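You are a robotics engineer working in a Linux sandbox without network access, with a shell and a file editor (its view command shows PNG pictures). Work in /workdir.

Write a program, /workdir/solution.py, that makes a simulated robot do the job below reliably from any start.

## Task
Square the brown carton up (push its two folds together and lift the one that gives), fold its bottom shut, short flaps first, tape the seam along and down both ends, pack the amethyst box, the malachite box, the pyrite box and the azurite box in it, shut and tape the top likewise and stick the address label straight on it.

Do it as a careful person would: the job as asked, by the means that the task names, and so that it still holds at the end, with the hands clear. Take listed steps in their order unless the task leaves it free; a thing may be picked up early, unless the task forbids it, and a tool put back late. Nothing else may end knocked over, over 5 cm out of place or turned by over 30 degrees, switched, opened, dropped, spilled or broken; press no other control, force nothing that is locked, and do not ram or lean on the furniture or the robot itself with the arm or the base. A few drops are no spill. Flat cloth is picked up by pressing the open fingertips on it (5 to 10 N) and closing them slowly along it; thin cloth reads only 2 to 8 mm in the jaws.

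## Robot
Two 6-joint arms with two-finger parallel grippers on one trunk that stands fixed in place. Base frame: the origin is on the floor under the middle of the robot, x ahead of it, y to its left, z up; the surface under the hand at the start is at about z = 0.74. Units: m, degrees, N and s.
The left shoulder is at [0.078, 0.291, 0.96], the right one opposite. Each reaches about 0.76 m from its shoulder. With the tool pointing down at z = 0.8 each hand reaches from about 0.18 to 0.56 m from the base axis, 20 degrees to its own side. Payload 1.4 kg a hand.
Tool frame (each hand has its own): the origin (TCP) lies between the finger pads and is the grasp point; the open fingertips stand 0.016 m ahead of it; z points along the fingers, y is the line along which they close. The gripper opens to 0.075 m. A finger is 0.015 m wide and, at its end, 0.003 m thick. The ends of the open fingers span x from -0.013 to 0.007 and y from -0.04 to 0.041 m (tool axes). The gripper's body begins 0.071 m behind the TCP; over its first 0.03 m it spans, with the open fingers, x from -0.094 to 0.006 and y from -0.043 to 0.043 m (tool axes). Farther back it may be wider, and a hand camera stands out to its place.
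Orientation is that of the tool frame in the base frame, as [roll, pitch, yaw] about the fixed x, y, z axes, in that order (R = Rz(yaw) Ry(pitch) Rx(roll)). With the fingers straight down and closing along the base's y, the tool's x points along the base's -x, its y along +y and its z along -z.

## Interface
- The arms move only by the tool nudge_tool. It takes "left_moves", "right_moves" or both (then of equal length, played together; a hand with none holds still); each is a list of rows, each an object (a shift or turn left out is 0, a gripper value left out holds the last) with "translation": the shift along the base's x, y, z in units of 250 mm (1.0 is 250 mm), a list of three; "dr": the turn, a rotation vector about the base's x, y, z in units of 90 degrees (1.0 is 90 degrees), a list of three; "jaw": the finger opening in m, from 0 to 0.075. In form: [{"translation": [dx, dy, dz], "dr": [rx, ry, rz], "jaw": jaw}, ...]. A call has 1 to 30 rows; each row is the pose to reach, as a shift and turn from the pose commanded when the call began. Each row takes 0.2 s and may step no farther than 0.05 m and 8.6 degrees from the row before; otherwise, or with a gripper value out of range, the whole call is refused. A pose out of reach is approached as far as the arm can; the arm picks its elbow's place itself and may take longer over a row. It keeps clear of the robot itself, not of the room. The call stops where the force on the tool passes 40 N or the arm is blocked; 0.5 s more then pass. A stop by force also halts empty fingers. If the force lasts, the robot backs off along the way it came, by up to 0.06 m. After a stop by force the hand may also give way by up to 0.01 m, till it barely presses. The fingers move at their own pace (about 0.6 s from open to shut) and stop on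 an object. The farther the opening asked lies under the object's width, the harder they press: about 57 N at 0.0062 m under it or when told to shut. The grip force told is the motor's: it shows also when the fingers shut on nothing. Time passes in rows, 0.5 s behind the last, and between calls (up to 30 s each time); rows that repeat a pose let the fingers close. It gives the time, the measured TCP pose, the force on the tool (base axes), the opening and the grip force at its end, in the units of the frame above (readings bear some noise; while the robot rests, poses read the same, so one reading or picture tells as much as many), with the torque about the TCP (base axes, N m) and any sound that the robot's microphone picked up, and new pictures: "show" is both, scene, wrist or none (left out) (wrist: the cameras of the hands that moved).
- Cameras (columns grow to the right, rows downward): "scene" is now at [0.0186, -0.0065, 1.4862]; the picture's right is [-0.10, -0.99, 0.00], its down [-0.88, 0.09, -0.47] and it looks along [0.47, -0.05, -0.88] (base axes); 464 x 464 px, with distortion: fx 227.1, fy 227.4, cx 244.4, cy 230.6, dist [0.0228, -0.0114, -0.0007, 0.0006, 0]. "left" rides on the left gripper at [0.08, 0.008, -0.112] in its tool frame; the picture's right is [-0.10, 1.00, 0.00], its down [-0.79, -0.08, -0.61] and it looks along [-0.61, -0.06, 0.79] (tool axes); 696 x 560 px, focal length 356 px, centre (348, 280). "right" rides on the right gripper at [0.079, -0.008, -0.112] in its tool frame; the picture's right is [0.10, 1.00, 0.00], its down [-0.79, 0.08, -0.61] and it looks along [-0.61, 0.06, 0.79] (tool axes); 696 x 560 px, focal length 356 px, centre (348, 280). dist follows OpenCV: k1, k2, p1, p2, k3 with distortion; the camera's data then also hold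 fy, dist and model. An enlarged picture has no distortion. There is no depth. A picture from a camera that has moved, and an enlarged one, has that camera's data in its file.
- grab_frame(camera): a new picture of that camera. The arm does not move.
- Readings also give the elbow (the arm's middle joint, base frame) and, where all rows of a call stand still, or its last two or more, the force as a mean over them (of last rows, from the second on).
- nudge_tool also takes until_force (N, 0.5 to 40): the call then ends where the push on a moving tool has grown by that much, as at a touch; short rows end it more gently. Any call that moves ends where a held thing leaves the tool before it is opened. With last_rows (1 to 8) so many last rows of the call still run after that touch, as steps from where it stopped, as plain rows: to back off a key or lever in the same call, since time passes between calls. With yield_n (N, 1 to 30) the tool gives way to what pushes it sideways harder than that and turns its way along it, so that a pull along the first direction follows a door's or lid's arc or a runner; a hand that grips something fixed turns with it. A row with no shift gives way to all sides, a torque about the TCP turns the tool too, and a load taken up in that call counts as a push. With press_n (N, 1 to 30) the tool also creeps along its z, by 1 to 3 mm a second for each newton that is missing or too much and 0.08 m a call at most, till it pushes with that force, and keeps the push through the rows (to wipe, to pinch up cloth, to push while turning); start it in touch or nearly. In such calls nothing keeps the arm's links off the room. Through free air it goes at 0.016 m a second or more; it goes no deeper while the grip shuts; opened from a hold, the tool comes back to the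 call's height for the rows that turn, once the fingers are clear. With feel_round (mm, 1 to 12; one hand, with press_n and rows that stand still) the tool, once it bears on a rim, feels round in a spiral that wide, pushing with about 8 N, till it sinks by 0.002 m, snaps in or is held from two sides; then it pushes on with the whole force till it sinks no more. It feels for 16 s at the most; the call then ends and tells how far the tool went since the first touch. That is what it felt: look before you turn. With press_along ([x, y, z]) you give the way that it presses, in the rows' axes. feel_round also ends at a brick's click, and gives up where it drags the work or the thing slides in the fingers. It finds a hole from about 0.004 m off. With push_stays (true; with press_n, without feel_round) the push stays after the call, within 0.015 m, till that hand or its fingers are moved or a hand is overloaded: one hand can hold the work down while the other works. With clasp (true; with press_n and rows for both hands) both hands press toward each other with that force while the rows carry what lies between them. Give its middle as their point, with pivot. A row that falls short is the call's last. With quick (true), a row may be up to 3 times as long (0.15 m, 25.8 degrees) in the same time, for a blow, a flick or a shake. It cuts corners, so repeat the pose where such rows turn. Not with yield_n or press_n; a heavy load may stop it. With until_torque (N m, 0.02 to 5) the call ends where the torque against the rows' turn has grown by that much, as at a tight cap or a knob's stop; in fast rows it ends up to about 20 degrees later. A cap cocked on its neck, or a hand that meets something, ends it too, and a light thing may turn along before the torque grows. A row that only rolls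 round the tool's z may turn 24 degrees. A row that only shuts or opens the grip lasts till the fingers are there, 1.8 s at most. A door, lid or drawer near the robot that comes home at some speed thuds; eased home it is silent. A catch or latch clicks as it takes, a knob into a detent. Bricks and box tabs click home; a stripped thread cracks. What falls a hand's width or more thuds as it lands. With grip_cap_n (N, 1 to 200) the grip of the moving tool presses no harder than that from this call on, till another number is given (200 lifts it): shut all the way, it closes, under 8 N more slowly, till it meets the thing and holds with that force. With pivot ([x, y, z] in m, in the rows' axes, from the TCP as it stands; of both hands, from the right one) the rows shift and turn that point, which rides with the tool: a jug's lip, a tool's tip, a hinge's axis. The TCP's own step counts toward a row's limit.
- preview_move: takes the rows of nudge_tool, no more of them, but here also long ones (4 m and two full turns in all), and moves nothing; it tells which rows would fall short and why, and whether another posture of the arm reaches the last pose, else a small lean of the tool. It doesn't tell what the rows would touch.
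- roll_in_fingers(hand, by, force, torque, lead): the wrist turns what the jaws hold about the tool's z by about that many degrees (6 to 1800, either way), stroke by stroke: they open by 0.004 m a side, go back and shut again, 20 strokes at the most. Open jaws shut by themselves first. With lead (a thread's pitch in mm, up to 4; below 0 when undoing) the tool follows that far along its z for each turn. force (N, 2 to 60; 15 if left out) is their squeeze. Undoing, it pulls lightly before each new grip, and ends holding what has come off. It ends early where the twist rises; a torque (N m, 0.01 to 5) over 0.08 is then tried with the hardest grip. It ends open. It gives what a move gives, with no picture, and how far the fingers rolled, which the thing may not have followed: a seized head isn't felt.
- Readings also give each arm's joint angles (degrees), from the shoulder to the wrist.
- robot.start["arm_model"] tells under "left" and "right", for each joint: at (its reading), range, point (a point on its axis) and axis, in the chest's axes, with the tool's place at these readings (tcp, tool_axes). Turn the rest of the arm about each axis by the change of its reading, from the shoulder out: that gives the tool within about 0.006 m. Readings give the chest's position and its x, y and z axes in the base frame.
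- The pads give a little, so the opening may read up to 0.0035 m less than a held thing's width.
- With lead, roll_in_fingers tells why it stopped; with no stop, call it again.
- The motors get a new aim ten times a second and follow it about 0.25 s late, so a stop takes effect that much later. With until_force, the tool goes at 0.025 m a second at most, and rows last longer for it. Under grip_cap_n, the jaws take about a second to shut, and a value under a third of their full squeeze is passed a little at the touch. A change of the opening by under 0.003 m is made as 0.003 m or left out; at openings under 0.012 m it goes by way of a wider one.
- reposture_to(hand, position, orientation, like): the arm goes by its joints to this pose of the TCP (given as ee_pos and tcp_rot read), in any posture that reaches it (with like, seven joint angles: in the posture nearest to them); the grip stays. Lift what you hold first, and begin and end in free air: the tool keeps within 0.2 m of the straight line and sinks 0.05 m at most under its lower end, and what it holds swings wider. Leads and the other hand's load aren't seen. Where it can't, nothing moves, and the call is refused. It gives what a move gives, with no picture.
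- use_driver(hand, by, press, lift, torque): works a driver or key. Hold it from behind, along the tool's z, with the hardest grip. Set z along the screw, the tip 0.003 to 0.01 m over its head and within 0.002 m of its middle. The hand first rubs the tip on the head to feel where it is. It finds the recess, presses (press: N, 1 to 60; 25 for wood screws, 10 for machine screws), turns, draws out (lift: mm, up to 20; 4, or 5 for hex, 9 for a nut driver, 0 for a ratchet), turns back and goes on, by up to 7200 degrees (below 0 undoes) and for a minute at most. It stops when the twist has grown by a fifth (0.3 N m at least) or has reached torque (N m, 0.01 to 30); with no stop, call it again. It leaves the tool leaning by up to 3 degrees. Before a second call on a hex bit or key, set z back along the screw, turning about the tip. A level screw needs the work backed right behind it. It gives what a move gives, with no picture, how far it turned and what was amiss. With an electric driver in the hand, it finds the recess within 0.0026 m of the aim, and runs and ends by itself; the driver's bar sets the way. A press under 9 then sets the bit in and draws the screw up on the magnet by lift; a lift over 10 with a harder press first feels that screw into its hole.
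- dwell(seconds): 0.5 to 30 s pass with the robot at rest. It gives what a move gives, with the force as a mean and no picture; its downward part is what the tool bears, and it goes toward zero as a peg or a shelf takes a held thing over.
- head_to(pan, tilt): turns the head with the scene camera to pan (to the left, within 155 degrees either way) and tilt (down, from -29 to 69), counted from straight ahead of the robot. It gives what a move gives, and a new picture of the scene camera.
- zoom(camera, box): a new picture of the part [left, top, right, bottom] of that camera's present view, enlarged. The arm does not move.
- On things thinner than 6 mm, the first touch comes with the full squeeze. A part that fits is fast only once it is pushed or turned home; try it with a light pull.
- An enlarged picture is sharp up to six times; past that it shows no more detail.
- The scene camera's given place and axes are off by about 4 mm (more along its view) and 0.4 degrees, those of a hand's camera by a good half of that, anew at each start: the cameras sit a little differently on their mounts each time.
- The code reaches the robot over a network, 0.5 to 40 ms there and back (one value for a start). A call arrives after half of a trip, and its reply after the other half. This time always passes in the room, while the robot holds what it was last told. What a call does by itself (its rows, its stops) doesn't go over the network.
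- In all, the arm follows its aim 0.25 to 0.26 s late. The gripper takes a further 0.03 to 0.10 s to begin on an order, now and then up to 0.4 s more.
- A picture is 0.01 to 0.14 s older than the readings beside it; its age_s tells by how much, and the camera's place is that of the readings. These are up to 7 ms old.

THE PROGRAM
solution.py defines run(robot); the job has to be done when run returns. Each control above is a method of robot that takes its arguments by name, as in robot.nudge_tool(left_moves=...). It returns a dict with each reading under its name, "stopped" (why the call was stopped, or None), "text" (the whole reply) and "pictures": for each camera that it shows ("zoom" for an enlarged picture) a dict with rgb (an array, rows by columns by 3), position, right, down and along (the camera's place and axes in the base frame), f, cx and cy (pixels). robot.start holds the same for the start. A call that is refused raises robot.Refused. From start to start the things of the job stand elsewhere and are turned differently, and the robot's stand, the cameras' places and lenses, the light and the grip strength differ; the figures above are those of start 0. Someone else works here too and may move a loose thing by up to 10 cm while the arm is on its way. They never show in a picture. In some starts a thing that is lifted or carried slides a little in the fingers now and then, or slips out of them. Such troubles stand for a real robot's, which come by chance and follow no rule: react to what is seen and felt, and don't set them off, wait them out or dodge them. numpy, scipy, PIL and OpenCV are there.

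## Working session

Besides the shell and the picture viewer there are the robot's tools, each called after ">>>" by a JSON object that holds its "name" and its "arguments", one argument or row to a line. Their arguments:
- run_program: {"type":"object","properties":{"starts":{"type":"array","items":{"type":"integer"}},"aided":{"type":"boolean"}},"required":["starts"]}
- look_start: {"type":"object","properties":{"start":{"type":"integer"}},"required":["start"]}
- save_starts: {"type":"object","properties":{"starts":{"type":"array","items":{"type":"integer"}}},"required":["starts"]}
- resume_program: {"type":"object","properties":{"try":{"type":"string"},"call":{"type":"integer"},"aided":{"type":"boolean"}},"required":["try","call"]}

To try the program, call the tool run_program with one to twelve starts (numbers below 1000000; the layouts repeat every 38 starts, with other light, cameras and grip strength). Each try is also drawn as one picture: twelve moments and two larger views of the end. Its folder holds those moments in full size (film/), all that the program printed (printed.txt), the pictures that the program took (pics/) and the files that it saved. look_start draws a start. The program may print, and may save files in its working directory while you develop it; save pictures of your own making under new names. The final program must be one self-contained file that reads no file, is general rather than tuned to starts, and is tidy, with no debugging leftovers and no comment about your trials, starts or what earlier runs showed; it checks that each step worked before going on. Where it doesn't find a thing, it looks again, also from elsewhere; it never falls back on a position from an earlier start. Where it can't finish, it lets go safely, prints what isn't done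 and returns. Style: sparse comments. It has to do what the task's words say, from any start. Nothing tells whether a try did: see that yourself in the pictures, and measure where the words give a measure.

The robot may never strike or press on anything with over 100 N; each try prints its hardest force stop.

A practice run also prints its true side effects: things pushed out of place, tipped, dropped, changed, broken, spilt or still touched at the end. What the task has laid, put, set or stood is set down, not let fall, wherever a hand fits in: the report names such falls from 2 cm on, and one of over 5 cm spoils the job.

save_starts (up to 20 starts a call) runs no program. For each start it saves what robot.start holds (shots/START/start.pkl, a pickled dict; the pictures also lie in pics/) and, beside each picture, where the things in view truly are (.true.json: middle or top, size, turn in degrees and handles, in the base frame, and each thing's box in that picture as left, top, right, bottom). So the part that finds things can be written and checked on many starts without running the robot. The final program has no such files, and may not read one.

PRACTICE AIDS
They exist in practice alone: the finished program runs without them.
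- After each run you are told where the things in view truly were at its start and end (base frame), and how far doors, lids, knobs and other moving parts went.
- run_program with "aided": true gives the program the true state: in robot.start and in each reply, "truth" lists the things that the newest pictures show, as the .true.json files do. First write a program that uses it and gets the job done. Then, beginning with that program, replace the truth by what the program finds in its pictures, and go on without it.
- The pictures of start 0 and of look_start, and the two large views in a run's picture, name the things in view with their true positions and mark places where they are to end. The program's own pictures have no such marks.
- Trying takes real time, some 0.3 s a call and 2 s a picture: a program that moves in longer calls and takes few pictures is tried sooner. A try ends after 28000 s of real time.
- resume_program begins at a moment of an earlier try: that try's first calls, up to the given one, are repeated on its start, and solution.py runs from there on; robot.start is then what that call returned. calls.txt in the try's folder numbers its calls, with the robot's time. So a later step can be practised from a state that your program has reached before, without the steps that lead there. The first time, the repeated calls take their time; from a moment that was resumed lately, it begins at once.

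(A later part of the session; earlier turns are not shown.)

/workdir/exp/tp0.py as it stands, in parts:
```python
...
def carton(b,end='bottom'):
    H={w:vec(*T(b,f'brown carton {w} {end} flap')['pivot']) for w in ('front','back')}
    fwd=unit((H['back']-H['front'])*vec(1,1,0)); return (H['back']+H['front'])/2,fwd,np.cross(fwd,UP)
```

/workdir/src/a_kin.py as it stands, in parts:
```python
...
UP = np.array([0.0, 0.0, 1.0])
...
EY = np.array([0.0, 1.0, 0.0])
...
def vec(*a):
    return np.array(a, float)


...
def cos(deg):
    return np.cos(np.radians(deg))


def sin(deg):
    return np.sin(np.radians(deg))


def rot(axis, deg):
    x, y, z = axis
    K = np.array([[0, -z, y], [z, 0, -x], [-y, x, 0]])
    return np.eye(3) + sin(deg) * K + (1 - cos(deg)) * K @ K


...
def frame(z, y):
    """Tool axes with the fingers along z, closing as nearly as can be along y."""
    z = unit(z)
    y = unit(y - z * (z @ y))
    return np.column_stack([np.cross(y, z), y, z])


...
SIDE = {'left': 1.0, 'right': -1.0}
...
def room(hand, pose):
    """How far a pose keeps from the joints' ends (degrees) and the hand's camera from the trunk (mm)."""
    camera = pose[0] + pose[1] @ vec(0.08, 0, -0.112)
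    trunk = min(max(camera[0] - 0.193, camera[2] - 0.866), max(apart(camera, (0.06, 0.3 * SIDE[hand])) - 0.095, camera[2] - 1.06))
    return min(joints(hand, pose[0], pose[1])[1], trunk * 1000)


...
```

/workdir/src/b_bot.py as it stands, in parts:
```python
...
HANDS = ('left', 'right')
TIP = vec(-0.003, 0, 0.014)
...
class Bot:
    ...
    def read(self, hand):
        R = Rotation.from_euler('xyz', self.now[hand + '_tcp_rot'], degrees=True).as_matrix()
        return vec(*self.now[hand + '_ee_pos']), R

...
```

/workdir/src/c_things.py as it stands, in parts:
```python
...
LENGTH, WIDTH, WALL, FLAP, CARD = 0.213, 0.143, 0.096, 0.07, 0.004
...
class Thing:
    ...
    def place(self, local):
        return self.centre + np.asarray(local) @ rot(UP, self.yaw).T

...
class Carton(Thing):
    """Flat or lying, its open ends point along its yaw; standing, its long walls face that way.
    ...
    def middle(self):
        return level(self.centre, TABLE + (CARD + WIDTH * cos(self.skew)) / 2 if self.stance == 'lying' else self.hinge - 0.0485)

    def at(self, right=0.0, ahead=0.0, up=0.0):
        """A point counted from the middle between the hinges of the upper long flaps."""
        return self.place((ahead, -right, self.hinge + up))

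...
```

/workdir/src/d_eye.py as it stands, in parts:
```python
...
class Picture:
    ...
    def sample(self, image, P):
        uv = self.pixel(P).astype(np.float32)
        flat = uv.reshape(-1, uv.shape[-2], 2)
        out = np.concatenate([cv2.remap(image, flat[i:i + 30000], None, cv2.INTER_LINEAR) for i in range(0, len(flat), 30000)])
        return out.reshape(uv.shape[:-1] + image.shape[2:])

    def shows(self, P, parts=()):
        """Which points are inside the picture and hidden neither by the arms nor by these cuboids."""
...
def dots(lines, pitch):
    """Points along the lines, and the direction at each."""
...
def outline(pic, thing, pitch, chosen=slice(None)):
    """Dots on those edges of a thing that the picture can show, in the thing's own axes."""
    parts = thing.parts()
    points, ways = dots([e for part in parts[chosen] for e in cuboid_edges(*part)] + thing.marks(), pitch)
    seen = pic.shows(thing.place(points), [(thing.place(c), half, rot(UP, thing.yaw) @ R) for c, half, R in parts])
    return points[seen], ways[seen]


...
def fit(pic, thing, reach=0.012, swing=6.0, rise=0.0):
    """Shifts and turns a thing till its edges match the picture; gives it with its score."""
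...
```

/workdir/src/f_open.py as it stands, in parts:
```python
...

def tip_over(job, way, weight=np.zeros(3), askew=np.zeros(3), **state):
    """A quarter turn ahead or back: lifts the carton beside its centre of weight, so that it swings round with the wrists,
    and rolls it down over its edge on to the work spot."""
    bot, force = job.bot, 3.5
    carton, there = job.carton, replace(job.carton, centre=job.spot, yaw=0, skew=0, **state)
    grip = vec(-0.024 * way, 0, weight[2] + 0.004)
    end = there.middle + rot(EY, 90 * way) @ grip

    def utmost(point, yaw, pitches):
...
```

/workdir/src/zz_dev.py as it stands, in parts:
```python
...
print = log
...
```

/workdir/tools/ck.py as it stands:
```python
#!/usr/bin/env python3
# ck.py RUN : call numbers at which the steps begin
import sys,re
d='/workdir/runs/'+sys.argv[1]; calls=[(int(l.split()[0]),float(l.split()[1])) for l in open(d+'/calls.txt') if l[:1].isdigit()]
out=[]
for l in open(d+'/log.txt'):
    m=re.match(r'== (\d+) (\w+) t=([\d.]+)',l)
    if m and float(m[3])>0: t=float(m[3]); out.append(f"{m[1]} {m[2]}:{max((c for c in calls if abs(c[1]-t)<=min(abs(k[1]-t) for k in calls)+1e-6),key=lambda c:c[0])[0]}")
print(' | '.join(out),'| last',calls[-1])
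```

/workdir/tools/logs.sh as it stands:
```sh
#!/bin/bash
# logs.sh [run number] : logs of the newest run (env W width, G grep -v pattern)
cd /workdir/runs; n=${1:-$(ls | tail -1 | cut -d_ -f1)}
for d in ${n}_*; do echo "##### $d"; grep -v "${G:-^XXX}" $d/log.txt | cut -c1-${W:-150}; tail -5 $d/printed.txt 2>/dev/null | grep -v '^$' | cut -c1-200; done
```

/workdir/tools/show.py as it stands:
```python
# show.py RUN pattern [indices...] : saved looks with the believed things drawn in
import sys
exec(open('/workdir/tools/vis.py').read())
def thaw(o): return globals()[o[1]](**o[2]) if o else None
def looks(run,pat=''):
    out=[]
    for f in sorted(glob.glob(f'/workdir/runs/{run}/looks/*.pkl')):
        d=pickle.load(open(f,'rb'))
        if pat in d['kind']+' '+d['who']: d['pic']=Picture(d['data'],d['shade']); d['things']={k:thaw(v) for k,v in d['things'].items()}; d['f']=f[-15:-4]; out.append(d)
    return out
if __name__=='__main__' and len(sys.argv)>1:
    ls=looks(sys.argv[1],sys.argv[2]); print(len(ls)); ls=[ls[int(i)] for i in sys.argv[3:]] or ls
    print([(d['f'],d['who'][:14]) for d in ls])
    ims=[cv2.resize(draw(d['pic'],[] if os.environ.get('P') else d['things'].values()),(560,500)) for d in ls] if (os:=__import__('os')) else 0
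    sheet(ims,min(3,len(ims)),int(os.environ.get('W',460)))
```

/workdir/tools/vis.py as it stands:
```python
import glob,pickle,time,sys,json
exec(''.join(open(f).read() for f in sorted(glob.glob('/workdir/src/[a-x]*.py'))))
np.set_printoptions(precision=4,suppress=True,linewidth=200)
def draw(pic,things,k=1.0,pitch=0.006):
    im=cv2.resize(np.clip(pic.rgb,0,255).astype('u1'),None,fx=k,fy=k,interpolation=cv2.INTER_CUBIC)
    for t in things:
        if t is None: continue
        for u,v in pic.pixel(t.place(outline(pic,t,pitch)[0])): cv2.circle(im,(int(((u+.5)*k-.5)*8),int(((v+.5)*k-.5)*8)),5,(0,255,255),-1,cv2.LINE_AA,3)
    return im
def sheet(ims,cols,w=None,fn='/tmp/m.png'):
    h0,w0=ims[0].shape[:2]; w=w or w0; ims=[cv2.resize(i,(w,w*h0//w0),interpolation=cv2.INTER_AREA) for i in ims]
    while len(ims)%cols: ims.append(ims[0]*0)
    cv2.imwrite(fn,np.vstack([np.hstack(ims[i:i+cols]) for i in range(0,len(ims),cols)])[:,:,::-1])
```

>>> {"name": "resume_program", "arguments": {
  "try": "082_start4",
  "call": 241,
  "aided": true
}}

```text
start 4: the program ran to its end; ended at 744 s after 148 calls; force stops 0; side effects: swap carton back top is still touched; picture: runs/085_start4/film.png
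truly, at the start (base frame, m): brown carton middle [0.43, -0.035, 0.742], turned -90.0 degrees; amethyst box middle [0.335, 0.172, 0.757], turned -85.0 degrees; brown carton inside top [0.387, -0.035, 0.813], turned -90.0 degrees; malachite box middle [0.328, 0.37, 0.757], turned -53.0 degrees; pyrite box middle [0.577, 0.111, 0.757], turned 16.0 degrees; azurite box middle [0.462, 0.319, 0.757], turned -9.0 degrees; address label middle [0.56, 0.22, 0.815], turned -90.0 degrees; brown carton left bottom flap middle [0.35, 0.0, 0.748], turned to 0.0 degrees (shut 90.0, open 0.0); brown carton front bottom flap middle [0.346, -0.035, 0.742], turned to 0.0 degrees (shut 90.0, open 0.0); brown carton left wall middle [0.429, 0.0, 0.748], turned to 2.0 degrees (shut 90.0, open 0.0); brown carton back bottom flap middle [0.346, -0.175, 0.751], turned to 0.0 degrees (shut 90.0, open 0.0); brown carton back wall middle [0.43, -0.175, 0.751], turned to 178.0 degrees (shut 90.0, open 0.0); brown carton left top flap middle [0.509, 0.0, 0.748], turned to 0.0 degrees (shut 90.0, open 0.0); brown carton front top flap middle [0.513, -0.035, 0.742], turned to 0.0 degrees (shut 90.0, open 0.0); label feeder middle [0.586, 0.22, 0.777], turned -90.0 degrees; brown carton back top flap middle [0.513, -0.175, 0.751], turned to 0.0 degrees (shut 90.0, open 0.0)
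truly, at the end (base frame, m): brown carton middle [0.361, -0.092, 0.79], turned 107.0 degrees; amethyst box middle [0.383, -0.051, 0.764], turned 17.0 degrees; malachite box middle [0.401, -0.1, 0.763], turned 18.0 degrees; pyrite box middle [0.472, -0.077, 0.763], turned -162.0 degrees; azurite box middle [0.449, -0.012, 0.764], turned -159.0 degrees; address label middle [0.56, 0.22, 0.815], turned -90.0 degrees; brown carton back top flap middle [0.483, -0.051, 0.87], turned to 24.6 degrees (shut 90.0, open 0.0); brown carton front top flap middle [0.379, -0.086, 0.868], turned to 32.3 degrees (shut 90.0, open 0.0); brown carton left top flap middle [0.449, -0.138, 0.829], turned to 98.8 degrees (shut 90.0, open 0.0); brown carton right top flap middle [0.408, -0.001, 0.837], turned to 85.4 degrees (shut 90.0, open 0.0); brown carton back wall middle [0.497, -0.047, 0.79], turned to 91.3 degrees (shut 90.0, open 0.0); brown carton left wall middle [0.461, -0.171, 0.79], turned to 88.7 degrees (shut 90.0, open 0.0); brown carton back bottom flap middle [0.463, -0.057, 0.742], turned to 90.2 degrees (shut 90.0, open 0.0); brown carton right wall middle [0.397, 0.033, 0.79], turned to 88.7 degrees (shut 90.0, open 0.0); brown carton left bottom flap middle [0.449, -0.138, 0.746], turned to 89.8 degrees (shut 90.0, open 0.0); brown carton front bottom flap middle [0.395, -0.081, 0.742], turned to 90.2 degrees (shut 90.0, open 0.0)
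truly, parts that move: brown carton left bottom flap turns from 90 (shut) to 0 (open) degrees: 0 at the start, 0 to 99.1 on the way, 89.8 at the end; brown carton front bottom flap turns from 90 (shut) to 0 (open) degrees: 0 at the start, 0 to 90.6 on the way, 90.2 at the end; brown carton left wall turns from 90 (shut) to 0 (open) degrees: 2 at the start, 2 to 88.7 on the way, 88.7 at the end; brown carton back bottom flap turns from 90 (shut) to 0 (open) degrees: 0 at the start, 0 to 90.6 on the way, 90.2 at the end; brown carton back wall turns from 90 (shut) to 0 (open) degrees: 178 at the start, 91.3 to 178 on the way, 91.3 at the end; brown carton left top flap turns from 90 (shut) to 0 (open) degrees: 0 at the start, 0 to 162.8 on the way, 98.8 at the end; brown carton front top flap turns from 90 (shut) to 0 (open) degrees: 0 at the start, -0.1 to 59 on the way, 32.3 at the end; brown carton back top flap turns from 90 (shut) to 0 (open) degrees: 0 at the start, -1 to 66.4 on the way, 24.6 at the end
```

```bash
cd /workdir && tools/logs.sh 085; python3 tools/ck.py 085_start4; tail -32 runs/085_start4/moves.txt | cut -c1-190
```

```text
##### 085_start4
resumed /workdir/runs/082_start4/ck_09.pkl
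== 9 pack t=489.0
  492 see see_carton<hover<take_by_ends<straig [369 -69] y2 s0 sc0.52 err[-0 -2] C[372 -70 790] y90 t90 W87 B97/98/90/? T0/-0/1/-1
  500 see see_carton<straighten<pack<DO [370 -71] y29 s0 sc0.49 err[-0 -2] C[374 -72 790] y117 t90 W87 B97/98/90/? T0/-0/1/?
   stow 0.49 [-1 2 3] 0
   at [-37 -23 783]
   at [-39 -23 782]
   in mal[-37 19 764]y1
  542 see see_carton<pack<DO [371 -71] y29 s0 sc0.49 err  y117 t90 W87 B?/?/?/? T0/?/1/?
   stow 0.49 [-4 2 3] -1
   at [-40 50 782]
   at [-41 30 781]
   in ame[-38 -34 765]y-1 mal[-37 19 764]y0
  584 see see_carton<pack<DO [373 -74] y29 s0 sc0.47 err  y118 t90 W87 B?/?/?/? T0/?/1/?
   stow 0.45 [1 5 3] 0
   at [39 -23 784]
   at [39 -23 779]
   in ame[-38 -34 765]y-1 mal[-37 20 763]y0 pyr[39 15 763]y0
  625 see see_carton<pack<DO [373 -73] y30 s0 sc0.46 err  y118 t90 W87 B?/?/?/? T0/?/1/?
   stow 0.48 [0 4 0] -1
   at [38 51 785]
   at [42 32 784]
   in ame[-38 -33 764]y0 mal[-38 20 763]y0 pyr[38 16 763]y0 azu[37 -51 764]y4
  668 see see_carton<pack<DO [382 -81] y25 s0 sc0.45 err  y114 t90 W87 B?/?/?/? T0/?/1/?
== 10 fold_shut t=667.6
  672 see see_carton<hover<take_by_ends<straig [382 -81] y25 s0 sc0.46 err[-0 -2] C[385 -82 790] y114 t90 W87 B90/90/?/? T0/-0/1/1
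  681 see see_carton<straighten<fold_shut<DO [368 -71] y2 s0 sc0.52 err[-1 -3] C[372 -72 790] y91 t90 W87 B90/90/90/? T0/-0/1/?
  683 see see_carton<hover<fold_short_flaps<fo [369 -72] y2 s0 sc0.54 err[-1 -4] C[372 -72 790] y91 t90 W87 B90/90/?/? T0/-0/1/1
  716 see see_carton<fold_shut<DO [369 -69] y1 s0 sc0.47 err  y91 t90 W87 B90/?/?/? T99/?/1/?
  723 see see_carton<hover<fold_long_flaps<fol [366 -72] y4 s0 sc0.45 err[-3 -3] C[372 -73 790] y91 t90 W87 B?/?/90/90 T99/83/1/1
  TROUBLE the long flaps catch on the short ones
FAILED Trouble('the long flaps catch on the short ones')
C[429 -70 790] y107 t90 W89 B90/?/90/90 T99/85/32/25
9 pack:241 | 10 fold_shut:340 | last (389, 744.4)
684 fold_short_flaps<fold_shut<DO l[341 94 873] e[0 -0 4] w75 r[356 -240 873] e[3 -1 4] w75  C[372 -72 790] y91 t90 W87 B90/90/?/? T0/-0/1/1 
685 settle<fold_short_flaps<fold_s l[341 93 869] e[0 -1 -0] w75 r[354 -240 868] e[1 -1 -1] w75  C[372 -72 790] y91 t90 W87 B90/90/?/? T0/-0/1/1 
689 fold_short_flaps<fold_shut<DO l[343 35 808] e[10 -18 9] w75 r[349 -178 808] e[7 12 6] w75  C[372 -72 790] y91 t90 W87 B90/90/90/90 T127/127/1/? 
691 fold_short_flaps<fold_shut<DO l[345 23 805] e[6 -10 7] w58 r[350 -167 803] e[3 9 3] w58  C[372 -72 790] y91 t90 W87 B90/90/90/90 T131/128/1/? 
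693 fold_short_flaps<fold_shut<DO l[347 21 805] e[7 -11 7] w33 r[350 -167 802] e[4 9 3] w29  C[372 -72 790] y91 t90 W87 B90/90/90/90 T144/137/1/? 
695 fold_short_flaps<fold_shut<DO l[347 21 805] e[7 -11 7] w33 r[350 -173 801] e[4 3 1] w15  C[372 -72 790] y91 t90 W87 B90/90/90/90 T163/137/1/? 
709 fold_short_flaps<fold_shut<DO l[344 25 806] e[3 -6 -0] w75 r[348 -174 804] e[0 2 -3] w75  C[372 -72 790] y91 t90 W87 B90/90/90/90 T129/123/1/? 
711 fold_short_flaps<fold_shut<DO l[343 29 842] e[0 1 -4] w75 r[351 -172 843] e[1 1 -4] w75  C[372 -72 790] y91 t90 W87 B90/90/90/? T99/83/1/1 
712 fold_short_flaps<fold_shut<DO l[343 30 900] e[0 1 -6] w75 r[348 -175 901] e[-2 -1 -5] w75  C[372 -73 790] y91 t90 W87 B90/90/?/? T99/83/1/1 
716 travel<travel<park<fold_shut<D l[138 489 928] e[0 1 -3] w75 r[142 -488 930] e[2 -0 -1] w75   y91 t90 W87 B90/?/?/? T99/?/1/? 
722 travel<travel<hover<fold_long_ l[267 -76 923] e[0 3 -4] w0 r[471 -61 924] e[-1 -2 -3] w0  C[372 -73 790] y91 t90 W87 B?/?/90/90 T99/83/1/1 
723 settle<hover<fold_long_flaps<f l[266 -79 926] e[-0 -0 -1] w0 r[473 -60 928] e[1 -1 1] w0  C[372 -73 790] y91 t90 W87 B?/?/90/90 T99/83/1/1 
724 fold_long_flaps<fold_shut<DO l[265 -88 890] e[-1 -1 2] w0 r[468 -58 890] e[1 -0 2] w0  C[372 -73 790] y91 t90 W87 B?/?/90/90 T99/83/1/1 
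725 settle<fold_long_flaps<fold_sh l[266 -87 888] e[-0 -1 1] w0  C[372 -73 790] y91 t90 W87 B?/?/90/90 T99/83/1/1 
726 fold_long_flaps<fold_shut<DO l[279 -87 893] e[-1 -1 -0] w0 r[454 -57 890] e[1 1 -4] w0  C[372 -73 790] y91 t90 W87 B?/?/90/90 T99/83/1/1 
727 fold_long_flaps<fold_shut<DO l[290 -86 895] e[-9 -3 -1] w0 r[446 -59 892] e[15 1 3] w0  C[370 -73 790] y90 t90 W87 B?/?/90/90 T99/83/5/2 
728 fold_long_flaps<fold_shut<DO l[297 -84 893] e[-22 -7 1] w0 r[438 -61 892] e[32 2 9] w0  C[366 -73 790] y88 t90 W88 B?/?/90/90 T99/83/12/4 
729 fold_long_flaps<fold_shut<DO l[302 -83 892] e[-31 -14 8] w0 r[431 -63 891] e[44 6 17] w0  C[366 -74 790] y88 t90 W88 B?/?/90/90 T99/83/16/11 
730 fold_long_flaps<fold_shut<DO l[302 -83 892] e[-34 -16 10] w0 r[428 -62 891] e[47 7 18] w0  C[366 -74 790] y88 t90 W88 B?/?/90/90 T99/84/16/12 
731 fold_long_flaps<fold_shut<DO l[312 -83 887] e[-32 -25 18] w0 r[420 -64 889] e[52 14 25] w0  C[366 -74 790] y88 t90 W89 B?/?/90/90 T99/84/30/19 
732 fold_long_flaps<fold_shut<DO l[315 -83 887] e[-33 -28 20] w0 r[419 -64 888] e[57 15 28] w0  C[366 -74 790] y88 t90 W89 B?/?/90/90 T99/84/33/20 
733 fold_long_flaps<fold_shut<DO l[321 -82 881] e[-28 -36 30] w0 r[417 -64 887] e[65 22 38] w0  C[366 -74 790] y88 t90 W89 B?/?/90/90 T99/85/44/22 
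734 fold_long_flaps<fold_shut<DO l[325 -82 878] e[-26 -39 29] w0 r[413 -64 885] e[71 26 41] w0  C[366 -74 790] y88 t90 W89 B?/?/90/90 T99/86/50/28 
734 fold_long_flaps<fold_shut<DO l[330 -77 876] e[-21 -35 29] w0 r[387 -70 869] e[54 23 28] w0  C[366 -74 790] y88 t90 W89 B?/?/90/90 T99/89/56/66 
735 fold_long_flaps<fold_shut<DO l[333 -76 873] e[-12 -37 41] w0 r[356 -81 857] e[11 12 22] w0  C[368 -74 790] y88 t90 W89 B90/?/90/90 T99/88/58/64 
736 fold_long_flaps<fold_shut<DO l[332 -76 872] e[-0 -41 60] w0 r[358 -81 857] e[-9 6 23] w0  C[368 -74 790] y88 t90 W89 B90/?/90/90 T99/88/59/64 
737 fold_long_flaps<fold_shut<DO l[332 -76 871] e[2 -48 67] w0 r[359 -81 858] e[-12 4 19] w0  C[368 -74 790] y88 t90 W89 B90/?/90/90 T99/88/59/64 
738 fold_long_flaps<fold_shut<DO l[332 -76 871] e[3 -48 67] w0 r[359 -80 858] e[-15 3 16] w0  C[368 -74 790] y88 t90 W89 B90/?/90/90 T99/88/59/64 
739 fold_long_flaps<fold_shut<DO l[331 -76 869] e[19 -49 80] w0 r[359 -80 856] e[-19 5 29] w0  C[368 -74 790] y88 t90 W89 B90/?/90/90 T99/88/59/64 
740 fold_long_flaps<fold_shut<DO l[331 -76 869] e[19 -49 80] w0 r[359 -80 856] e[-17 8 33] w0  C[368 -74 790] y88 t90 W89 B90/?/90/90 T99/88/59/64 
740 fold_long_flaps<fold_shut<DO l[331 -76 869] e[19 -49 80] w0 r[359 -80 856] e[-14 10 37] w0  C[368 -74 790] y88 t90 W89 B90/?/90/90 T99/88/59/64 
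744 fold_long_flaps<fold_shut<DO l[268 -87 884] e[2 -1 -4] w0 r[459 -56 892] e[-7 1 4] w0  C[429 -70 790] y107 t90 W89 B90/?/90/90 T99/85/32/25 
```

View /workdir/runs/085_start4/film.png

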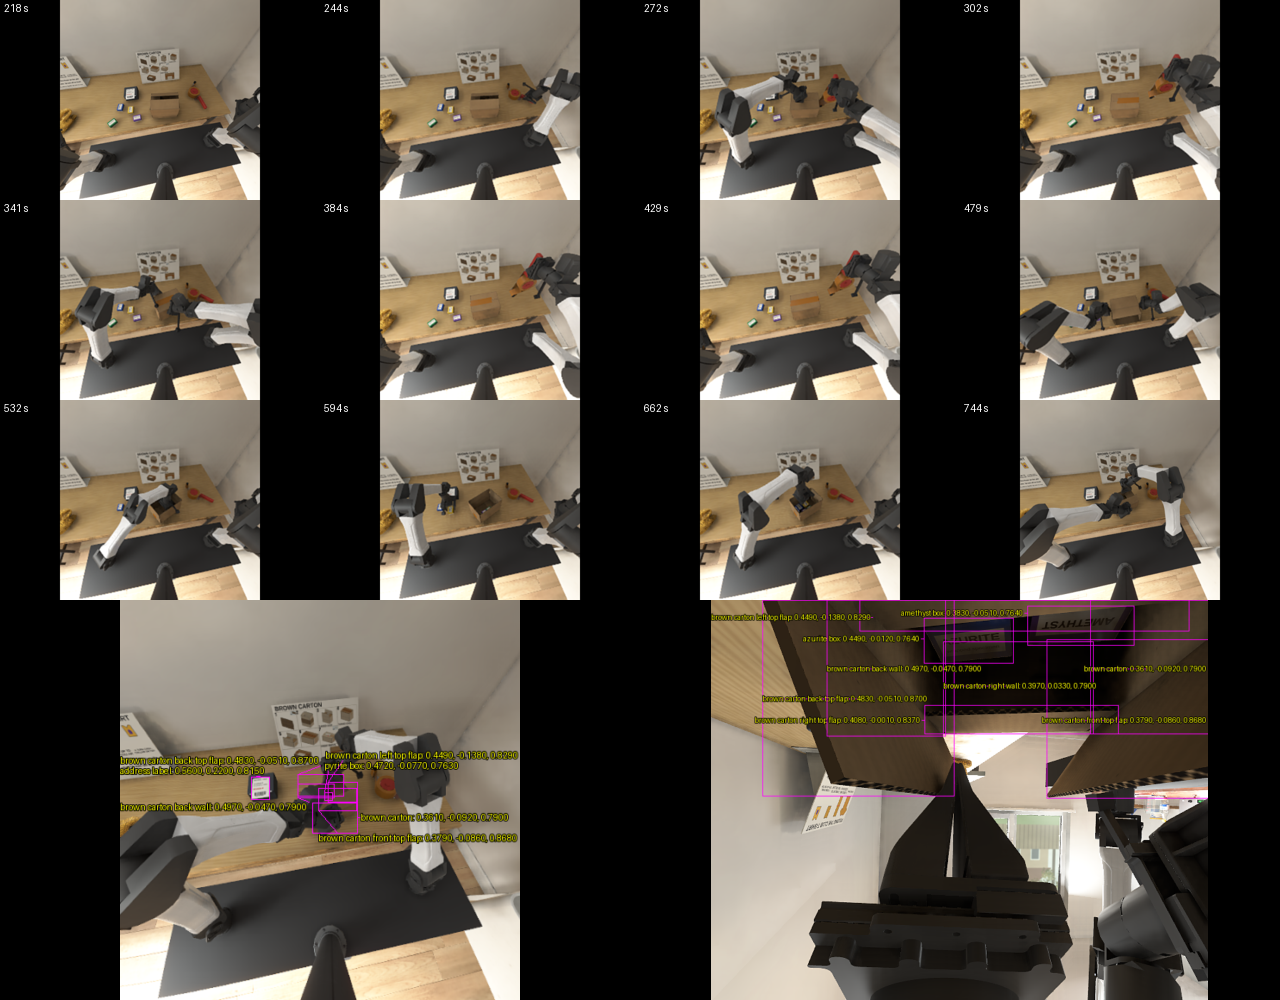

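```bash
cd /workdir && grep -n "stow\|rise" runs/085_start4/moves.txt | cut -c1-170 | tail -34; cat src/a_shape.py | head -5; ls old; sed -n 1,60p exp/shape.py
```

```text
18:525 travel<travel<stow<pack<DO l[353 -63 951] e[-2 0 -3] w46  C[374 -72 790] y117 t90 W87 B97/98/90/90 T0/-0/1/? 
19:525 settle<stow<pack<DO l[356 -65 954] e[1 -2 -0] w46  C[374 -72 790] y117 t90 W87 B97/98/90/90 T0/-0/1/? 
20:528 stow<pack<DO l[351 -105 853] e[1 0 1] w46  C[374 -72 790] y117 t90 W87 B97/?/90/90 T0/-0/1/-1 
21:531 stow<pack<DO l[349 -106 780] e[1 0 3] w46  C[374 -72 790] y117 t90 W87 B97/98/90/90 T0/?/1/? 
22:532 stow<pack<DO l[348 -108 779] e[0 -1 10] w46  C[374 -72 790] y117 t90 W87 B97/98/90/90 T0/?/1/? 
23:534 grip<stow<pack<DO l[348 -108 780] e[0 -1 11] w53  C[374 -72 790] y117 t90 W87 B92/98/90/90 T0/?/1/? 
24:537 rise<stow<pack<DO l[356 -65 955] e[2 -3 -2] w53  C[374 -72 790] y117 t90 W87 B?/97/90/? T0/-0/1/-1 
34:565 travel<travel<stow<pack<DO l[353 -60 950] e[-3 3 -4] w46  C[374 -72 790] y117 t90 W87 B?/97/90/? T0/-0/1/-1 
35:565 travel<travel<stow<pack<DO l[353 -60 950] e[-3 3 -4] w46  C[374 -72 790] y117 t90 W87 B?/97/90/? T0/-0/1/-1 
36:566 settle<stow<pack<DO l[359 -64 955] e[3 -1 1] w46  C[374 -72 790] y117 t90 W87 B?/97/90/? T0/-0/1/-1 
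37:568 stow<pack<DO l[318 -43 855] e[3 -1 3] w46  C[374 -72 790] y117 t90 W? B?/97/90/90 T0/-0/1/-1 
38:569 settle<stow<pack<DO l[315 -43 852] e[0 -0 -0] w46  C[374 -72 790] y117 t90 W? B?/97/90/90 T0/-0/1/-1 
39:572 stow<pack<DO l[311 -44 779] e[-2 -1 2] w46  C[374 -72 790] y117 t90 W? B91/97/90/90 T?/-0/1/-1 
40:573 stow<pack<DO l[320 -62 778] e[-3 1 9] w46  C[376 -76 790] y118 t90 W? B91/97/90/90 T?/-0/1/-1 
41:575 grip<stow<pack<DO l[320 -62 779] e[-3 1 10] w52  C[376 -76 790] y118 t90 W? B91/92/90/90 T?/-0/1/-1 
42:579 rise<stow<pack<DO l[351 -64 952] e[-1 -2 -5] w52  C[376 -76 790] y118 t90 W87 B?/91/90/? T0/-0/1/-1 
52:607 travel<travel<stow<pack<DO l[367 -58 947] e[-7 -1 -7] w46  C[376 -76 790] y118 t90 W87 B?/91/?/90 T0/-0/1/-1 
53:607 travel<travel<stow<pack<DO l[367 -58 947] e[-7 -1 -7] w46  C[376 -76 790] y118 t90 W87 B?/91/?/90 T0/-0/1/-1 
54:608 settle<stow<pack<DO l[375 -57 951] e[1 0 -3] w46  C[376 -76 790] y118 t90 W87 B?/91/?/90 T0/-0/1/-1 
55:610 stow<pack<DO l[412 -72 852] e[1 0 0] w46  C[376 -76 790] y118 t90 W87 B91/?/90/90 T0/-0/1/-1 
56:613 stow<pack<DO l[413 -72 781] e[1 -1 4] w46  C[376 -76 790] y118 t90 W87 B91/91/90/90 T0/?/?/-1 
57:614 stow<pack<DO l[413 -71 776] e[1 -0 7] w46  C[376 -76 790] y118 t90 W87 B91/91/90/90 T0/?/?/-1 
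58:616 grip<stow<pack<DO l[415 -71 776] e[3 0 7] w53  C[376 -76 790] y118 t90 W87 B90/90/90/90 T0/?/?/-1 
59:619 rise<stow<pack<DO l[379 -52 958] e[7 0 1] w53  C[376 -76 790] y118 t90 W87 B?/90/?/90 T0/-0/1/-1 
69:648 travel<travel<stow<pack<DO l[369 -53 952] e[-4 4 -3] w46  C[376 -76 790] y118 t90 W87 B?/90/?/90 T0/-0/1/-1 
70:648 travel<travel<stow<pack<DO l[369 -53 952] e[-4 4 -3] w46  C[376 -76 790] y118 t90 W87 B?/90/?/90 T0/-0/1/-1 
71:648 settle<stow<pack<DO l[373 -60 955] e[0 -2 -0] w46  C[376 -76 790] y118 t90 W87 B?/90/?/90 T0/-0/1/-1 
72:651 stow<pack<DO l[374 -17 851] e[-1 -6 1] w46  C[376 -76 790] y118 t90 W? B?/90/90/90 T0/-0/1/-1 
73:652 settle<stow<pack<DO l[376 -9 848] e[1 1 -1] w46  C[376 -76 790] y118 t90 W? B?/90/90/90 T0/-0/1/-1 
74:655 stow<pack<DO l[376 -8 779] e[0 1 5] w46  C[376 -76 790] y118 t90 W? B90/90/90/90 T?/-0/1/-1 
75:656 stow<pack<DO l[389 -23 779] e[2 5 12] w46  C[385 -82 790] y114 t90 W? B90/90/90/90 T?/-0/1/1 
76:658 grip<stow<pack<DO l[389 -22 780] e[2 6 14] w54  C[385 -82 790] y114 t90 W? B90/90/90/90 T?/-0/1/1 
77:662 rise<stow<pack<DO l[376 -48 951] e[5 5 -4] w54  C[385 -82 790] y114 t90 W87 B?/90/?/90 T0/-0/1/1 


# --------------------------------------------------------------- clearance

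def hand_balls(opening):
exp0
src0

def run(robot):
    b=Bot(robot)
    q=vec(-75,-15,125,62,90,-30)
    b.swing(left=links('left',q)[4:])
    r=b.note(robot.head_to(pan=-10,tilt=58))
    out=[]
    # gun tip from the hand camera
    for p,R in ((vec(0.56,-0.47,0.86),down(-20,20)),(vec(0.60,-0.47,0.88),down(-20,0)),(vec(0.55,-0.42,0.82),down(-50,25))):
        print(joints('right',p,R))
        if joints('right',p,R)[1]<0: continue
        b.swing(right=(p,R))
        r=b.note(robot.grab_frame(camera='right')); pic=r['pictures']['right']
        u,v=dproj(pic,(0.60,-0.50,0.78)); print(u,v)
        r=robot.zoom(camera='right',box=[int(u-140),int(max(0,v-140)),int(u+140),int(max(0,v-140)+225)])
    b.swing(right=(vec(0.4,-0.4,0.98),down(0,30)))
    for R,j in ((down(60,80),0.075),(down(60,80)@rot(UP,90),0.075),(down(60,80)@rot(UP,90),0.0),(down(60,80)@rot(UP,-90),0.0),(down(60,80),0.0)):
        p=vec(0.40,0.0,1.0)
        print(joints('right',p,R))
        b.swing(right=(p,R,j))
        z=snap(b,p-R[:,2]*0.07,70)
        out.append((z,b.read('right'),b.angles('right')))
    pickle.dump(out,open('shape.pkl','wb'))
```

```bash
cd /workdir && cat > /tmp/pr.py <<'E'
exec(open('/workdir/tools/vis.py').read())
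def pinch(carton,h,near,beta,flip,angle,back=0.0,r=0.05):
    s=SIDE[h]; inward=carton.ahead*near
    way,push=inward*sin(angle)+UP*cos(angle), inward*cos(angle)-UP*sin(angle)
    z=carton.right*s*cos(beta)-way*sin(beta)
    R=frame(z,push*flip)
    P=carton.at(-s*0.092,-near*WIDTH/2)+way*r
    return P-z*back,R
for stance in ('bottom up','upright'):
  for spot in ((0.34,-0.07),(0.37,-0.07),(0.37,-0.14),(0.37,0),(0.40,-0.07),(0.44,-0.04),(0.44,0.0)):
    res=[]
    for yaw in (-30,-20,-10,0,10,20,30):
      c=Carton(vec(*spot,0),yaw,stance)
      for near in (1,-1):
        best={}
        for h in HANDS:
          nn=near*SIDE[h]
          best[h]=max((min(room(h,pinch(c,h,nn,b,f,a,k)) for a,k in ((0,0.04),(0,0),(40,0),(45,0.04),(80,0))),b,f) for b in range(-10,71,10) for f in (1,-1))
        res.append((round(min(v[0] for v in best.values())),yaw,near,[(round(v[0]),v[1],v[2]) for v in best.values()]))
    res.sort(reverse=True); print(stance,spot,res[0],res[1],[r for r in res if r[1]==0][0])
E
python3 /tmp/pr.py
```

```text
bottom up (0.34, -0.07) (9, 0, 1, [(9, 10, 1), (12, 20, -1)]) (6, 10, 1, [(11, 20, 1), (6, 40, -1)]) (9, 0, 1, [(9, 10, 1), (12, 20, -1)])
bottom up (0.37, -0.07) (7, 0, 1, [(7, 10, 1), (10, 20, -1)]) (4, 10, 1, [(9, 20, 1), (4, 60, -1)]) (7, 0, 1, [(7, 10, 1), (10, 20, -1)])
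bottom up (0.37, -0.14) (8, -10, 1, [(10, 0, 1), (8, 30, -1)]) (6, 0, 1, [(16, 10, 1), (6, 50, -1)]) (6, 0, 1, [(16, 10, 1), (6, 50, -1)])
bottom up (0.37, 0) (7, 10, 1, [(7, 10, 1), (13, 30, -1)]) (7, -10, -1, [(13, 30, 1), (7, 10, -1)]) (0, 0, 1, [(0, 10, 1), (7, 20, -1)])
bottom up (0.4, -0.07) (9, 0, 1, [(9, 0, 1), (13, 30, -1)]) (-1, -10, 1, [(-1, 0, 1), (6, 10, -1)]) (9, 0, 1, [(9, 0, 1), (13, 30, -1)])
bottom up (0.44, -0.04) (4, 0, 1, [(4, 0, 1), (15, 30, -1)]) (1, -10, -1, [(1, 20, 1), (2, 0, -1)]) (4, 0, 1, [(4, 0, 1), (15, 30, -1)])
bottom up (0.44, 0.0) (-2, 0, 1, [(-2, 0, 1), (16, 30, -1)]) (-2, 0, -1, [(16, 30, 1), (-2, 0, -1)]) (-2, 0, 1, [(-2, 0, 1), (16, 30, -1)])
upright (0.34, -0.07) (7, 10, 1, [(10, 20, 1), (7, 30, -1)]) (6, -20, -1, [(14, 20, 1), (6, 30, -1)]) (2, 0, 1, [(5, 10, 1), (2, 10, -1)])
upright (0.37, -0.07) (9, 10, 1, [(9, 20, 1), (9, 30, -1)]) (3, 0, 1, [(7, 10, 1), (3, 10, -1)]) (3, 0, 1, [(7, 10, 1), (3, 10, -1)])
upright (0.37, -0.14) (10, 0, 1, [(11, 10, 1), (10, 30, -1)]) (8, -20, -1, [(17, 30, 1), (8, 10, 1)]) (10, 0, 1, [(11, 10, 1), (10, 30, -1)])
upright (0.37, 0) (6, 20, 1, [(7, 40, 1), (6, 40, -1)]) (6, -20, -1, [(6, 40, 1), (7, 40, -1)]) (-2, 0, 1, [(0, 10, 1), (-2, 10, -1)])
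upright (0.4, -0.07) (8, 10, 1, [(8, 20, 1), (8, 40, -1)]) (6, 0, 1, [(6, 10, 1), (8, 20, -1)]) (6, 0, 1, [(6, 10, 1), (8, 20, -1)])
upright (0.44, -0.04) (4, 10, 1, [(11, 10, 1), (4, 50, -1)]) (1, 0, 1, [(1, 10, 1), (11, 20, -1)]) (1, 0, 1, [(1, 10, 1), (11, 20, -1)])
upright (0.44, 0.0) (5, 10, 1, [(5, 10, 1), (9, 40, -1)]) (5, -10, -1, [(9, 40, 1), (5, 10, -1)]) (-2, 0, 1, [(-2, 0, 1), (9, 20, -1)])
```

```bash
cd /workdir && cat > /tmp/sw.py <<'E'
import sys; sys.argv=sys.argv[:1]
exec(open('/workdir/tools/show.py').read())
L=[d for r in ('084_start1','084_start4','082_start4') for d in looks(r,'tip_over') if d['who'].startswith('tip_over')]
print([(d['f'],d['things']['carton'].stance) for d in L])
def pt(d):
    P=[]
    for h in HANDS:
        R=Rotation.from_euler('xyz',d['now'][h+'_tcp_rot'],degrees=True).as_matrix(); P.append(vec(*d['now'][h+'_ee_pos'])+R@TIP-d['offset'][h])
    return np.mean(P,axis=0)
ims=[]
for d in L:
    there=d['things']['carton']; pic=d['pic']
    if there.stance=='bottom up': c=Carton(there.centre,0,'lying'); grip=vec(-0.024,0,0.004)
    elif there.stance=='lying': c=Carton(there.centre,0,'bottom up',flaps=(90,98,90,98)); grip=vec(-0.024,0,-0.007)
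    else: c=Carton(there.centre,0,'lying',flaps=(90,98,90,98)); grip=vec(-0.024,0,0.004)
    point=pt(d); out=[]; best=None
    t=time.time()
    for a in range(0,151,10):
        centre=point-rot(EY,a)@grip-UP*c.middle[2]
        k,s=fit(pic,replace(c,centre=centre,swing=a),0.01,4,0.0)
        n=len(outline(pic,k,0.012)[0]); v=(s-0.2)*np.sqrt(n)
        out.append(f'{a}:{s:.2f}/{v:.1f}'.replace('0.','.',1) if 0 else f'{a}:{int(s*100)}/{v:.1f}')
        if best is None or v>best[0]: best=(v,a,k)
    tr={t['name']:t for t in d['now'].get('truth',[])}
    print(d['f'],there.stance,'best',best[1],'tilt',tr.get('brown carton',{}).get('tilt'),round(time.time()-t,1),' '.join(out))
    ims.append(draw(pic,[best[2]]))
sheet(ims,4,400)
E
python3 /tmp/sw.py
```

```text
[('00186.0_027', 'bottom up'), ('00196.3_028', 'bottom up'), ('00131.5_019', 'bottom up'), ('00457.3_041', 'lying'), ('00481.8_044', 'upright'), ('00491.0_045', 'upright')]
00186.0_027 bottom up best 130 tilt 132 1.1 0:28/1.6 10:25/1.1 20:26/1.2 30:26/1.3 40:20/0.2 50:28/1.9 60:23/0.8 70:20/0.1 80:19/-0.0 90:26/1.5 100:26/1.3 110:26/1.3 120:29/1.7 130:38/3.3 140:33/2.4 150:25/1.1
00196.3_028 bottom up best 120 tilt 96 1.1 0:28/1.5 10:31/2.4 20:30/2.0 30:29/2.2 40:26/1.5 50:25/1.2 60:24/1.1 70:26/1.5 80:28/1.9 90:33/3.1 100:34/3.1 110:33/2.7 120:37/3.2 130:36/2.9 140:31/1.9 150:27/1.3
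00131.5_019 bottom up best 70 tilt 71 1.1 0:31/2.1 10:26/1.3 20:32/2.4 30:30/2.2 40:27/1.7 50:35/3.4 60:32/2.8 70:45/5.7 80:36/3.6 90:31/2.5 100:26/1.4 110:27/1.4 120:27/1.6 130:30/1.9 140:33/2.4 150:42/3.7
00457.3_041 lying best 90 tilt 3 1.0 0:21/0.3 10:27/1.2 20:31/1.8 30:28/1.5 40:29/1.6 50:28/1.4 60:28/1.2 70:32/1.8 80:41/3.4 90:47/4.5 100:34/2.6 110:33/2.4 120:34/2.7 130:29/1.8 140:23/0.6 150:21/0.2
00481.8_044 upright best 140 tilt 26 1.1 0:37/3.0 10:34/2.6 20:38/3.4 30:35/2.8 40:25/1.1 50:27/1.4 60:23/0.8 70:24/1.0 80:24/0.8 90:22/0.5 100:32/2.4 110:34/2.6 120:32/2.3 130:33/2.2 140:43/4.0 150:31/1.7
00491.0_045 upright best 140 tilt 11 1.1 0:34/2.5 10:32/2.3 20:29/1.7 30:29/1.7 40:27/1.4 50:18/-0.3 60:21/0.3 70:29/1.9 80:27/1.5 90:28/1.6 100:23/0.6 110:31/2.0 120:28/1.5 130:32/1.9 140:36/2.8 150:32/1.9
```

View /tmp/m.png

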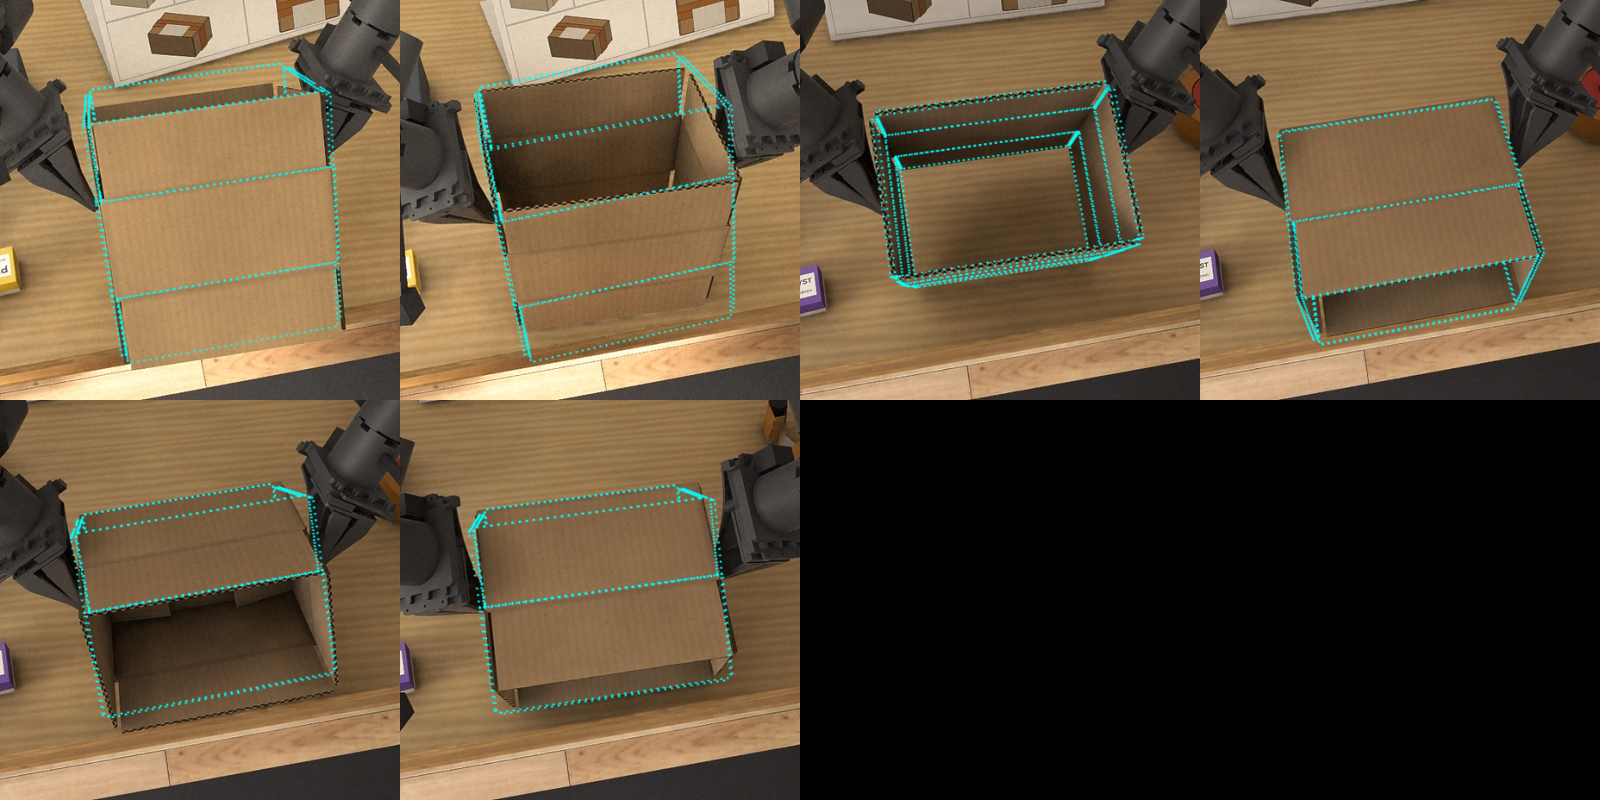

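```bash
cd /workdir && python3 - <<'E'
s=open('/tmp/sw.py').read()
s=s.replace("k,s=fit(pic,replace(c,centre=centre,swing=a),0.01,4,0.0)","k,s=fit(pic,replace(c,centre=centre,swing=a),0.014,6,0.014)")
s=s.replace("range(0,151,10)","range(0,131,10)").replace("sheet(ims,4,400)","")
open('/tmp/sw2.py','w').write(s)
s=s.replace("k,s=fit(pic,replace(c,centre=centre,swing=a),0.014,6,0.014)","""k=replace(c,centre=centre,swing=a); s=rim(pic,k)""").replace("v=(s-0.2)*np.sqrt(n)","v=s").replace("/{v:.1f}')\n        if","')\n        if")
s=s.replace("ims=[]","""ims=[]
def rim(pic,k):
    fine = np.abs(pic.light - cv2.GaussianBlur(pic.light, (0, 0), 2))
    rough = cv2.GaussianBlur(fine / (fine + 0.15), (0, 0), 2.5)
    parts=k.parts(); lines=[]
    for i,(c,half,R) in enumerate(parts):
        if i%3 and abs(R[:,2]@parts[0][2][:,2])>0.9: lines.append((c+R@(half*vec(1,0,1.05)),c+R@(half*vec(-1,0,1.05))))
    P=k.place(dots(lines,0.008)[0]); P=P[pic.shows(P,[(k.place(c),h,R) for c,h,R in parts])]
    if len(P)<10: return 0
    line=np.arange(-5,6)*0.003; shifts=np.stack(np.meshgrid(line,line,line[::2]),axis=-1).reshape(-1,3)
    m=k.middle
    return max(pic.sample(rough,m+(P-m)@rot(UP,a).T+shifts[:,None]).mean(axis=1).max() for a in (-6,-3,0,3,6))
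""")
open('/tmp/sw3.py','w').write(s)
E
python3 /tmp/sw2.py | tail -6; python3 /tmp/sw3.py | tail -6
```

```text
00186.0_027 bottom up best 130 tilt 132 3.9 0:32/2.3 10:24/0.8 20:21/0.4 30:26/1.5 40:27/1.7 50:29/2.0 60:21/0.3 70:22/0.7 80:22/0.5 90:26/1.4 100:22/0.4 110:33/2.7 120:32/2.2 130:38/3.4
00196.3_028 bottom up best 100 tilt 96 3.9 0:28/1.5 10:29/1.8 20:32/2.5 30:29/2.2 40:31/2.6 50:36/3.8 60:29/2.2 70:28/1.9 80:29/2.1 90:34/3.2 100:38/3.8 110:36/3.3 120:36/3.1 130:35/2.9
00131.5_019 bottom up best 70 tilt 71 3.6 0:30/2.0 10:30/2.0 20:32/2.5 30:30/2.3 40:29/2.2 50:32/2.6 60:28/1.9 70:44/5.4 80:36/3.8 90:30/2.3 100:30/2.3 110:31/2.2 120:33/2.6 130:35/2.6
00457.3_041 lying best 70 tilt 3 2.6 0:30/1.8 10:34/2.5 20:38/3.1 30:31/1.9 40:31/2.0 50:34/2.2 60:43/3.3 70:53/5.0 80:43/3.7 90:49/4.9 100:34/2.7 110:38/3.4 120:34/2.7 130:31/2.2
00481.8_044 upright best 20 tilt 26 3.2 0:37/2.9 10:35/2.8 20:42/4.1 30:35/2.9 40:30/1.9 50:28/1.7 60:22/0.6 70:28/1.6 80:24/0.9 90:33/2.6 100:35/2.8 110:41/3.9 120:31/2.1 130:43/3.9
00491.0_045 upright best 0 tilt 11 3.3 0:37/3.0 10:34/2.6 20:30/1.8 30:29/1.7 40:26/1.3 50:28/1.7 60:23/0.7 70:32/2.7 80:31/2.3 90:29/1.9 100:28/1.6 110:33/2.4 120:33/2.5 130:32/1.9
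00186.0_027 bottom up best 100 tilt 132 0.3 0:16 10:15 20:13 30:13 40:14 50:21 60:22 70:22 80:22 90:23 100:26 110:25 120:21 130:23
00196.3_028 bottom up best 100 tilt 96 0.3 0:15 10:19 20:24 30:23 40:21 50:22 60:22 70:30 80:30 90:35 100:39 110:33 120:33 130:32
00131.5_019 bottom up best 70 tilt 71 0.3 0:20 10:19 20:18 30:25 40:25 50:29 60:45 70:46 80:36 90:31 100:27 110:29 120:27 130:26
00457.3_041 lying best 20 tilt 3 0.2 0:0 10:0 20:33 30:24 40:24 50:24 60:24 70:25 80:25 90:27 100:23 110:22 120:22 130:21
00481.8_044 upright best 110 tilt 26 0.3 0:29 10:28 20:32 30:33 40:27 50:27 60:27 70:26 80:25 90:28 100:29 110:33 120:23 130:23
00491.0_045 upright best 60 tilt 11 0.3 0:23 10:23 20:23 30:23 40:24 50:25 60:27 70:26 80:24 90:23 100:22 110:20 120:20 130:19
```

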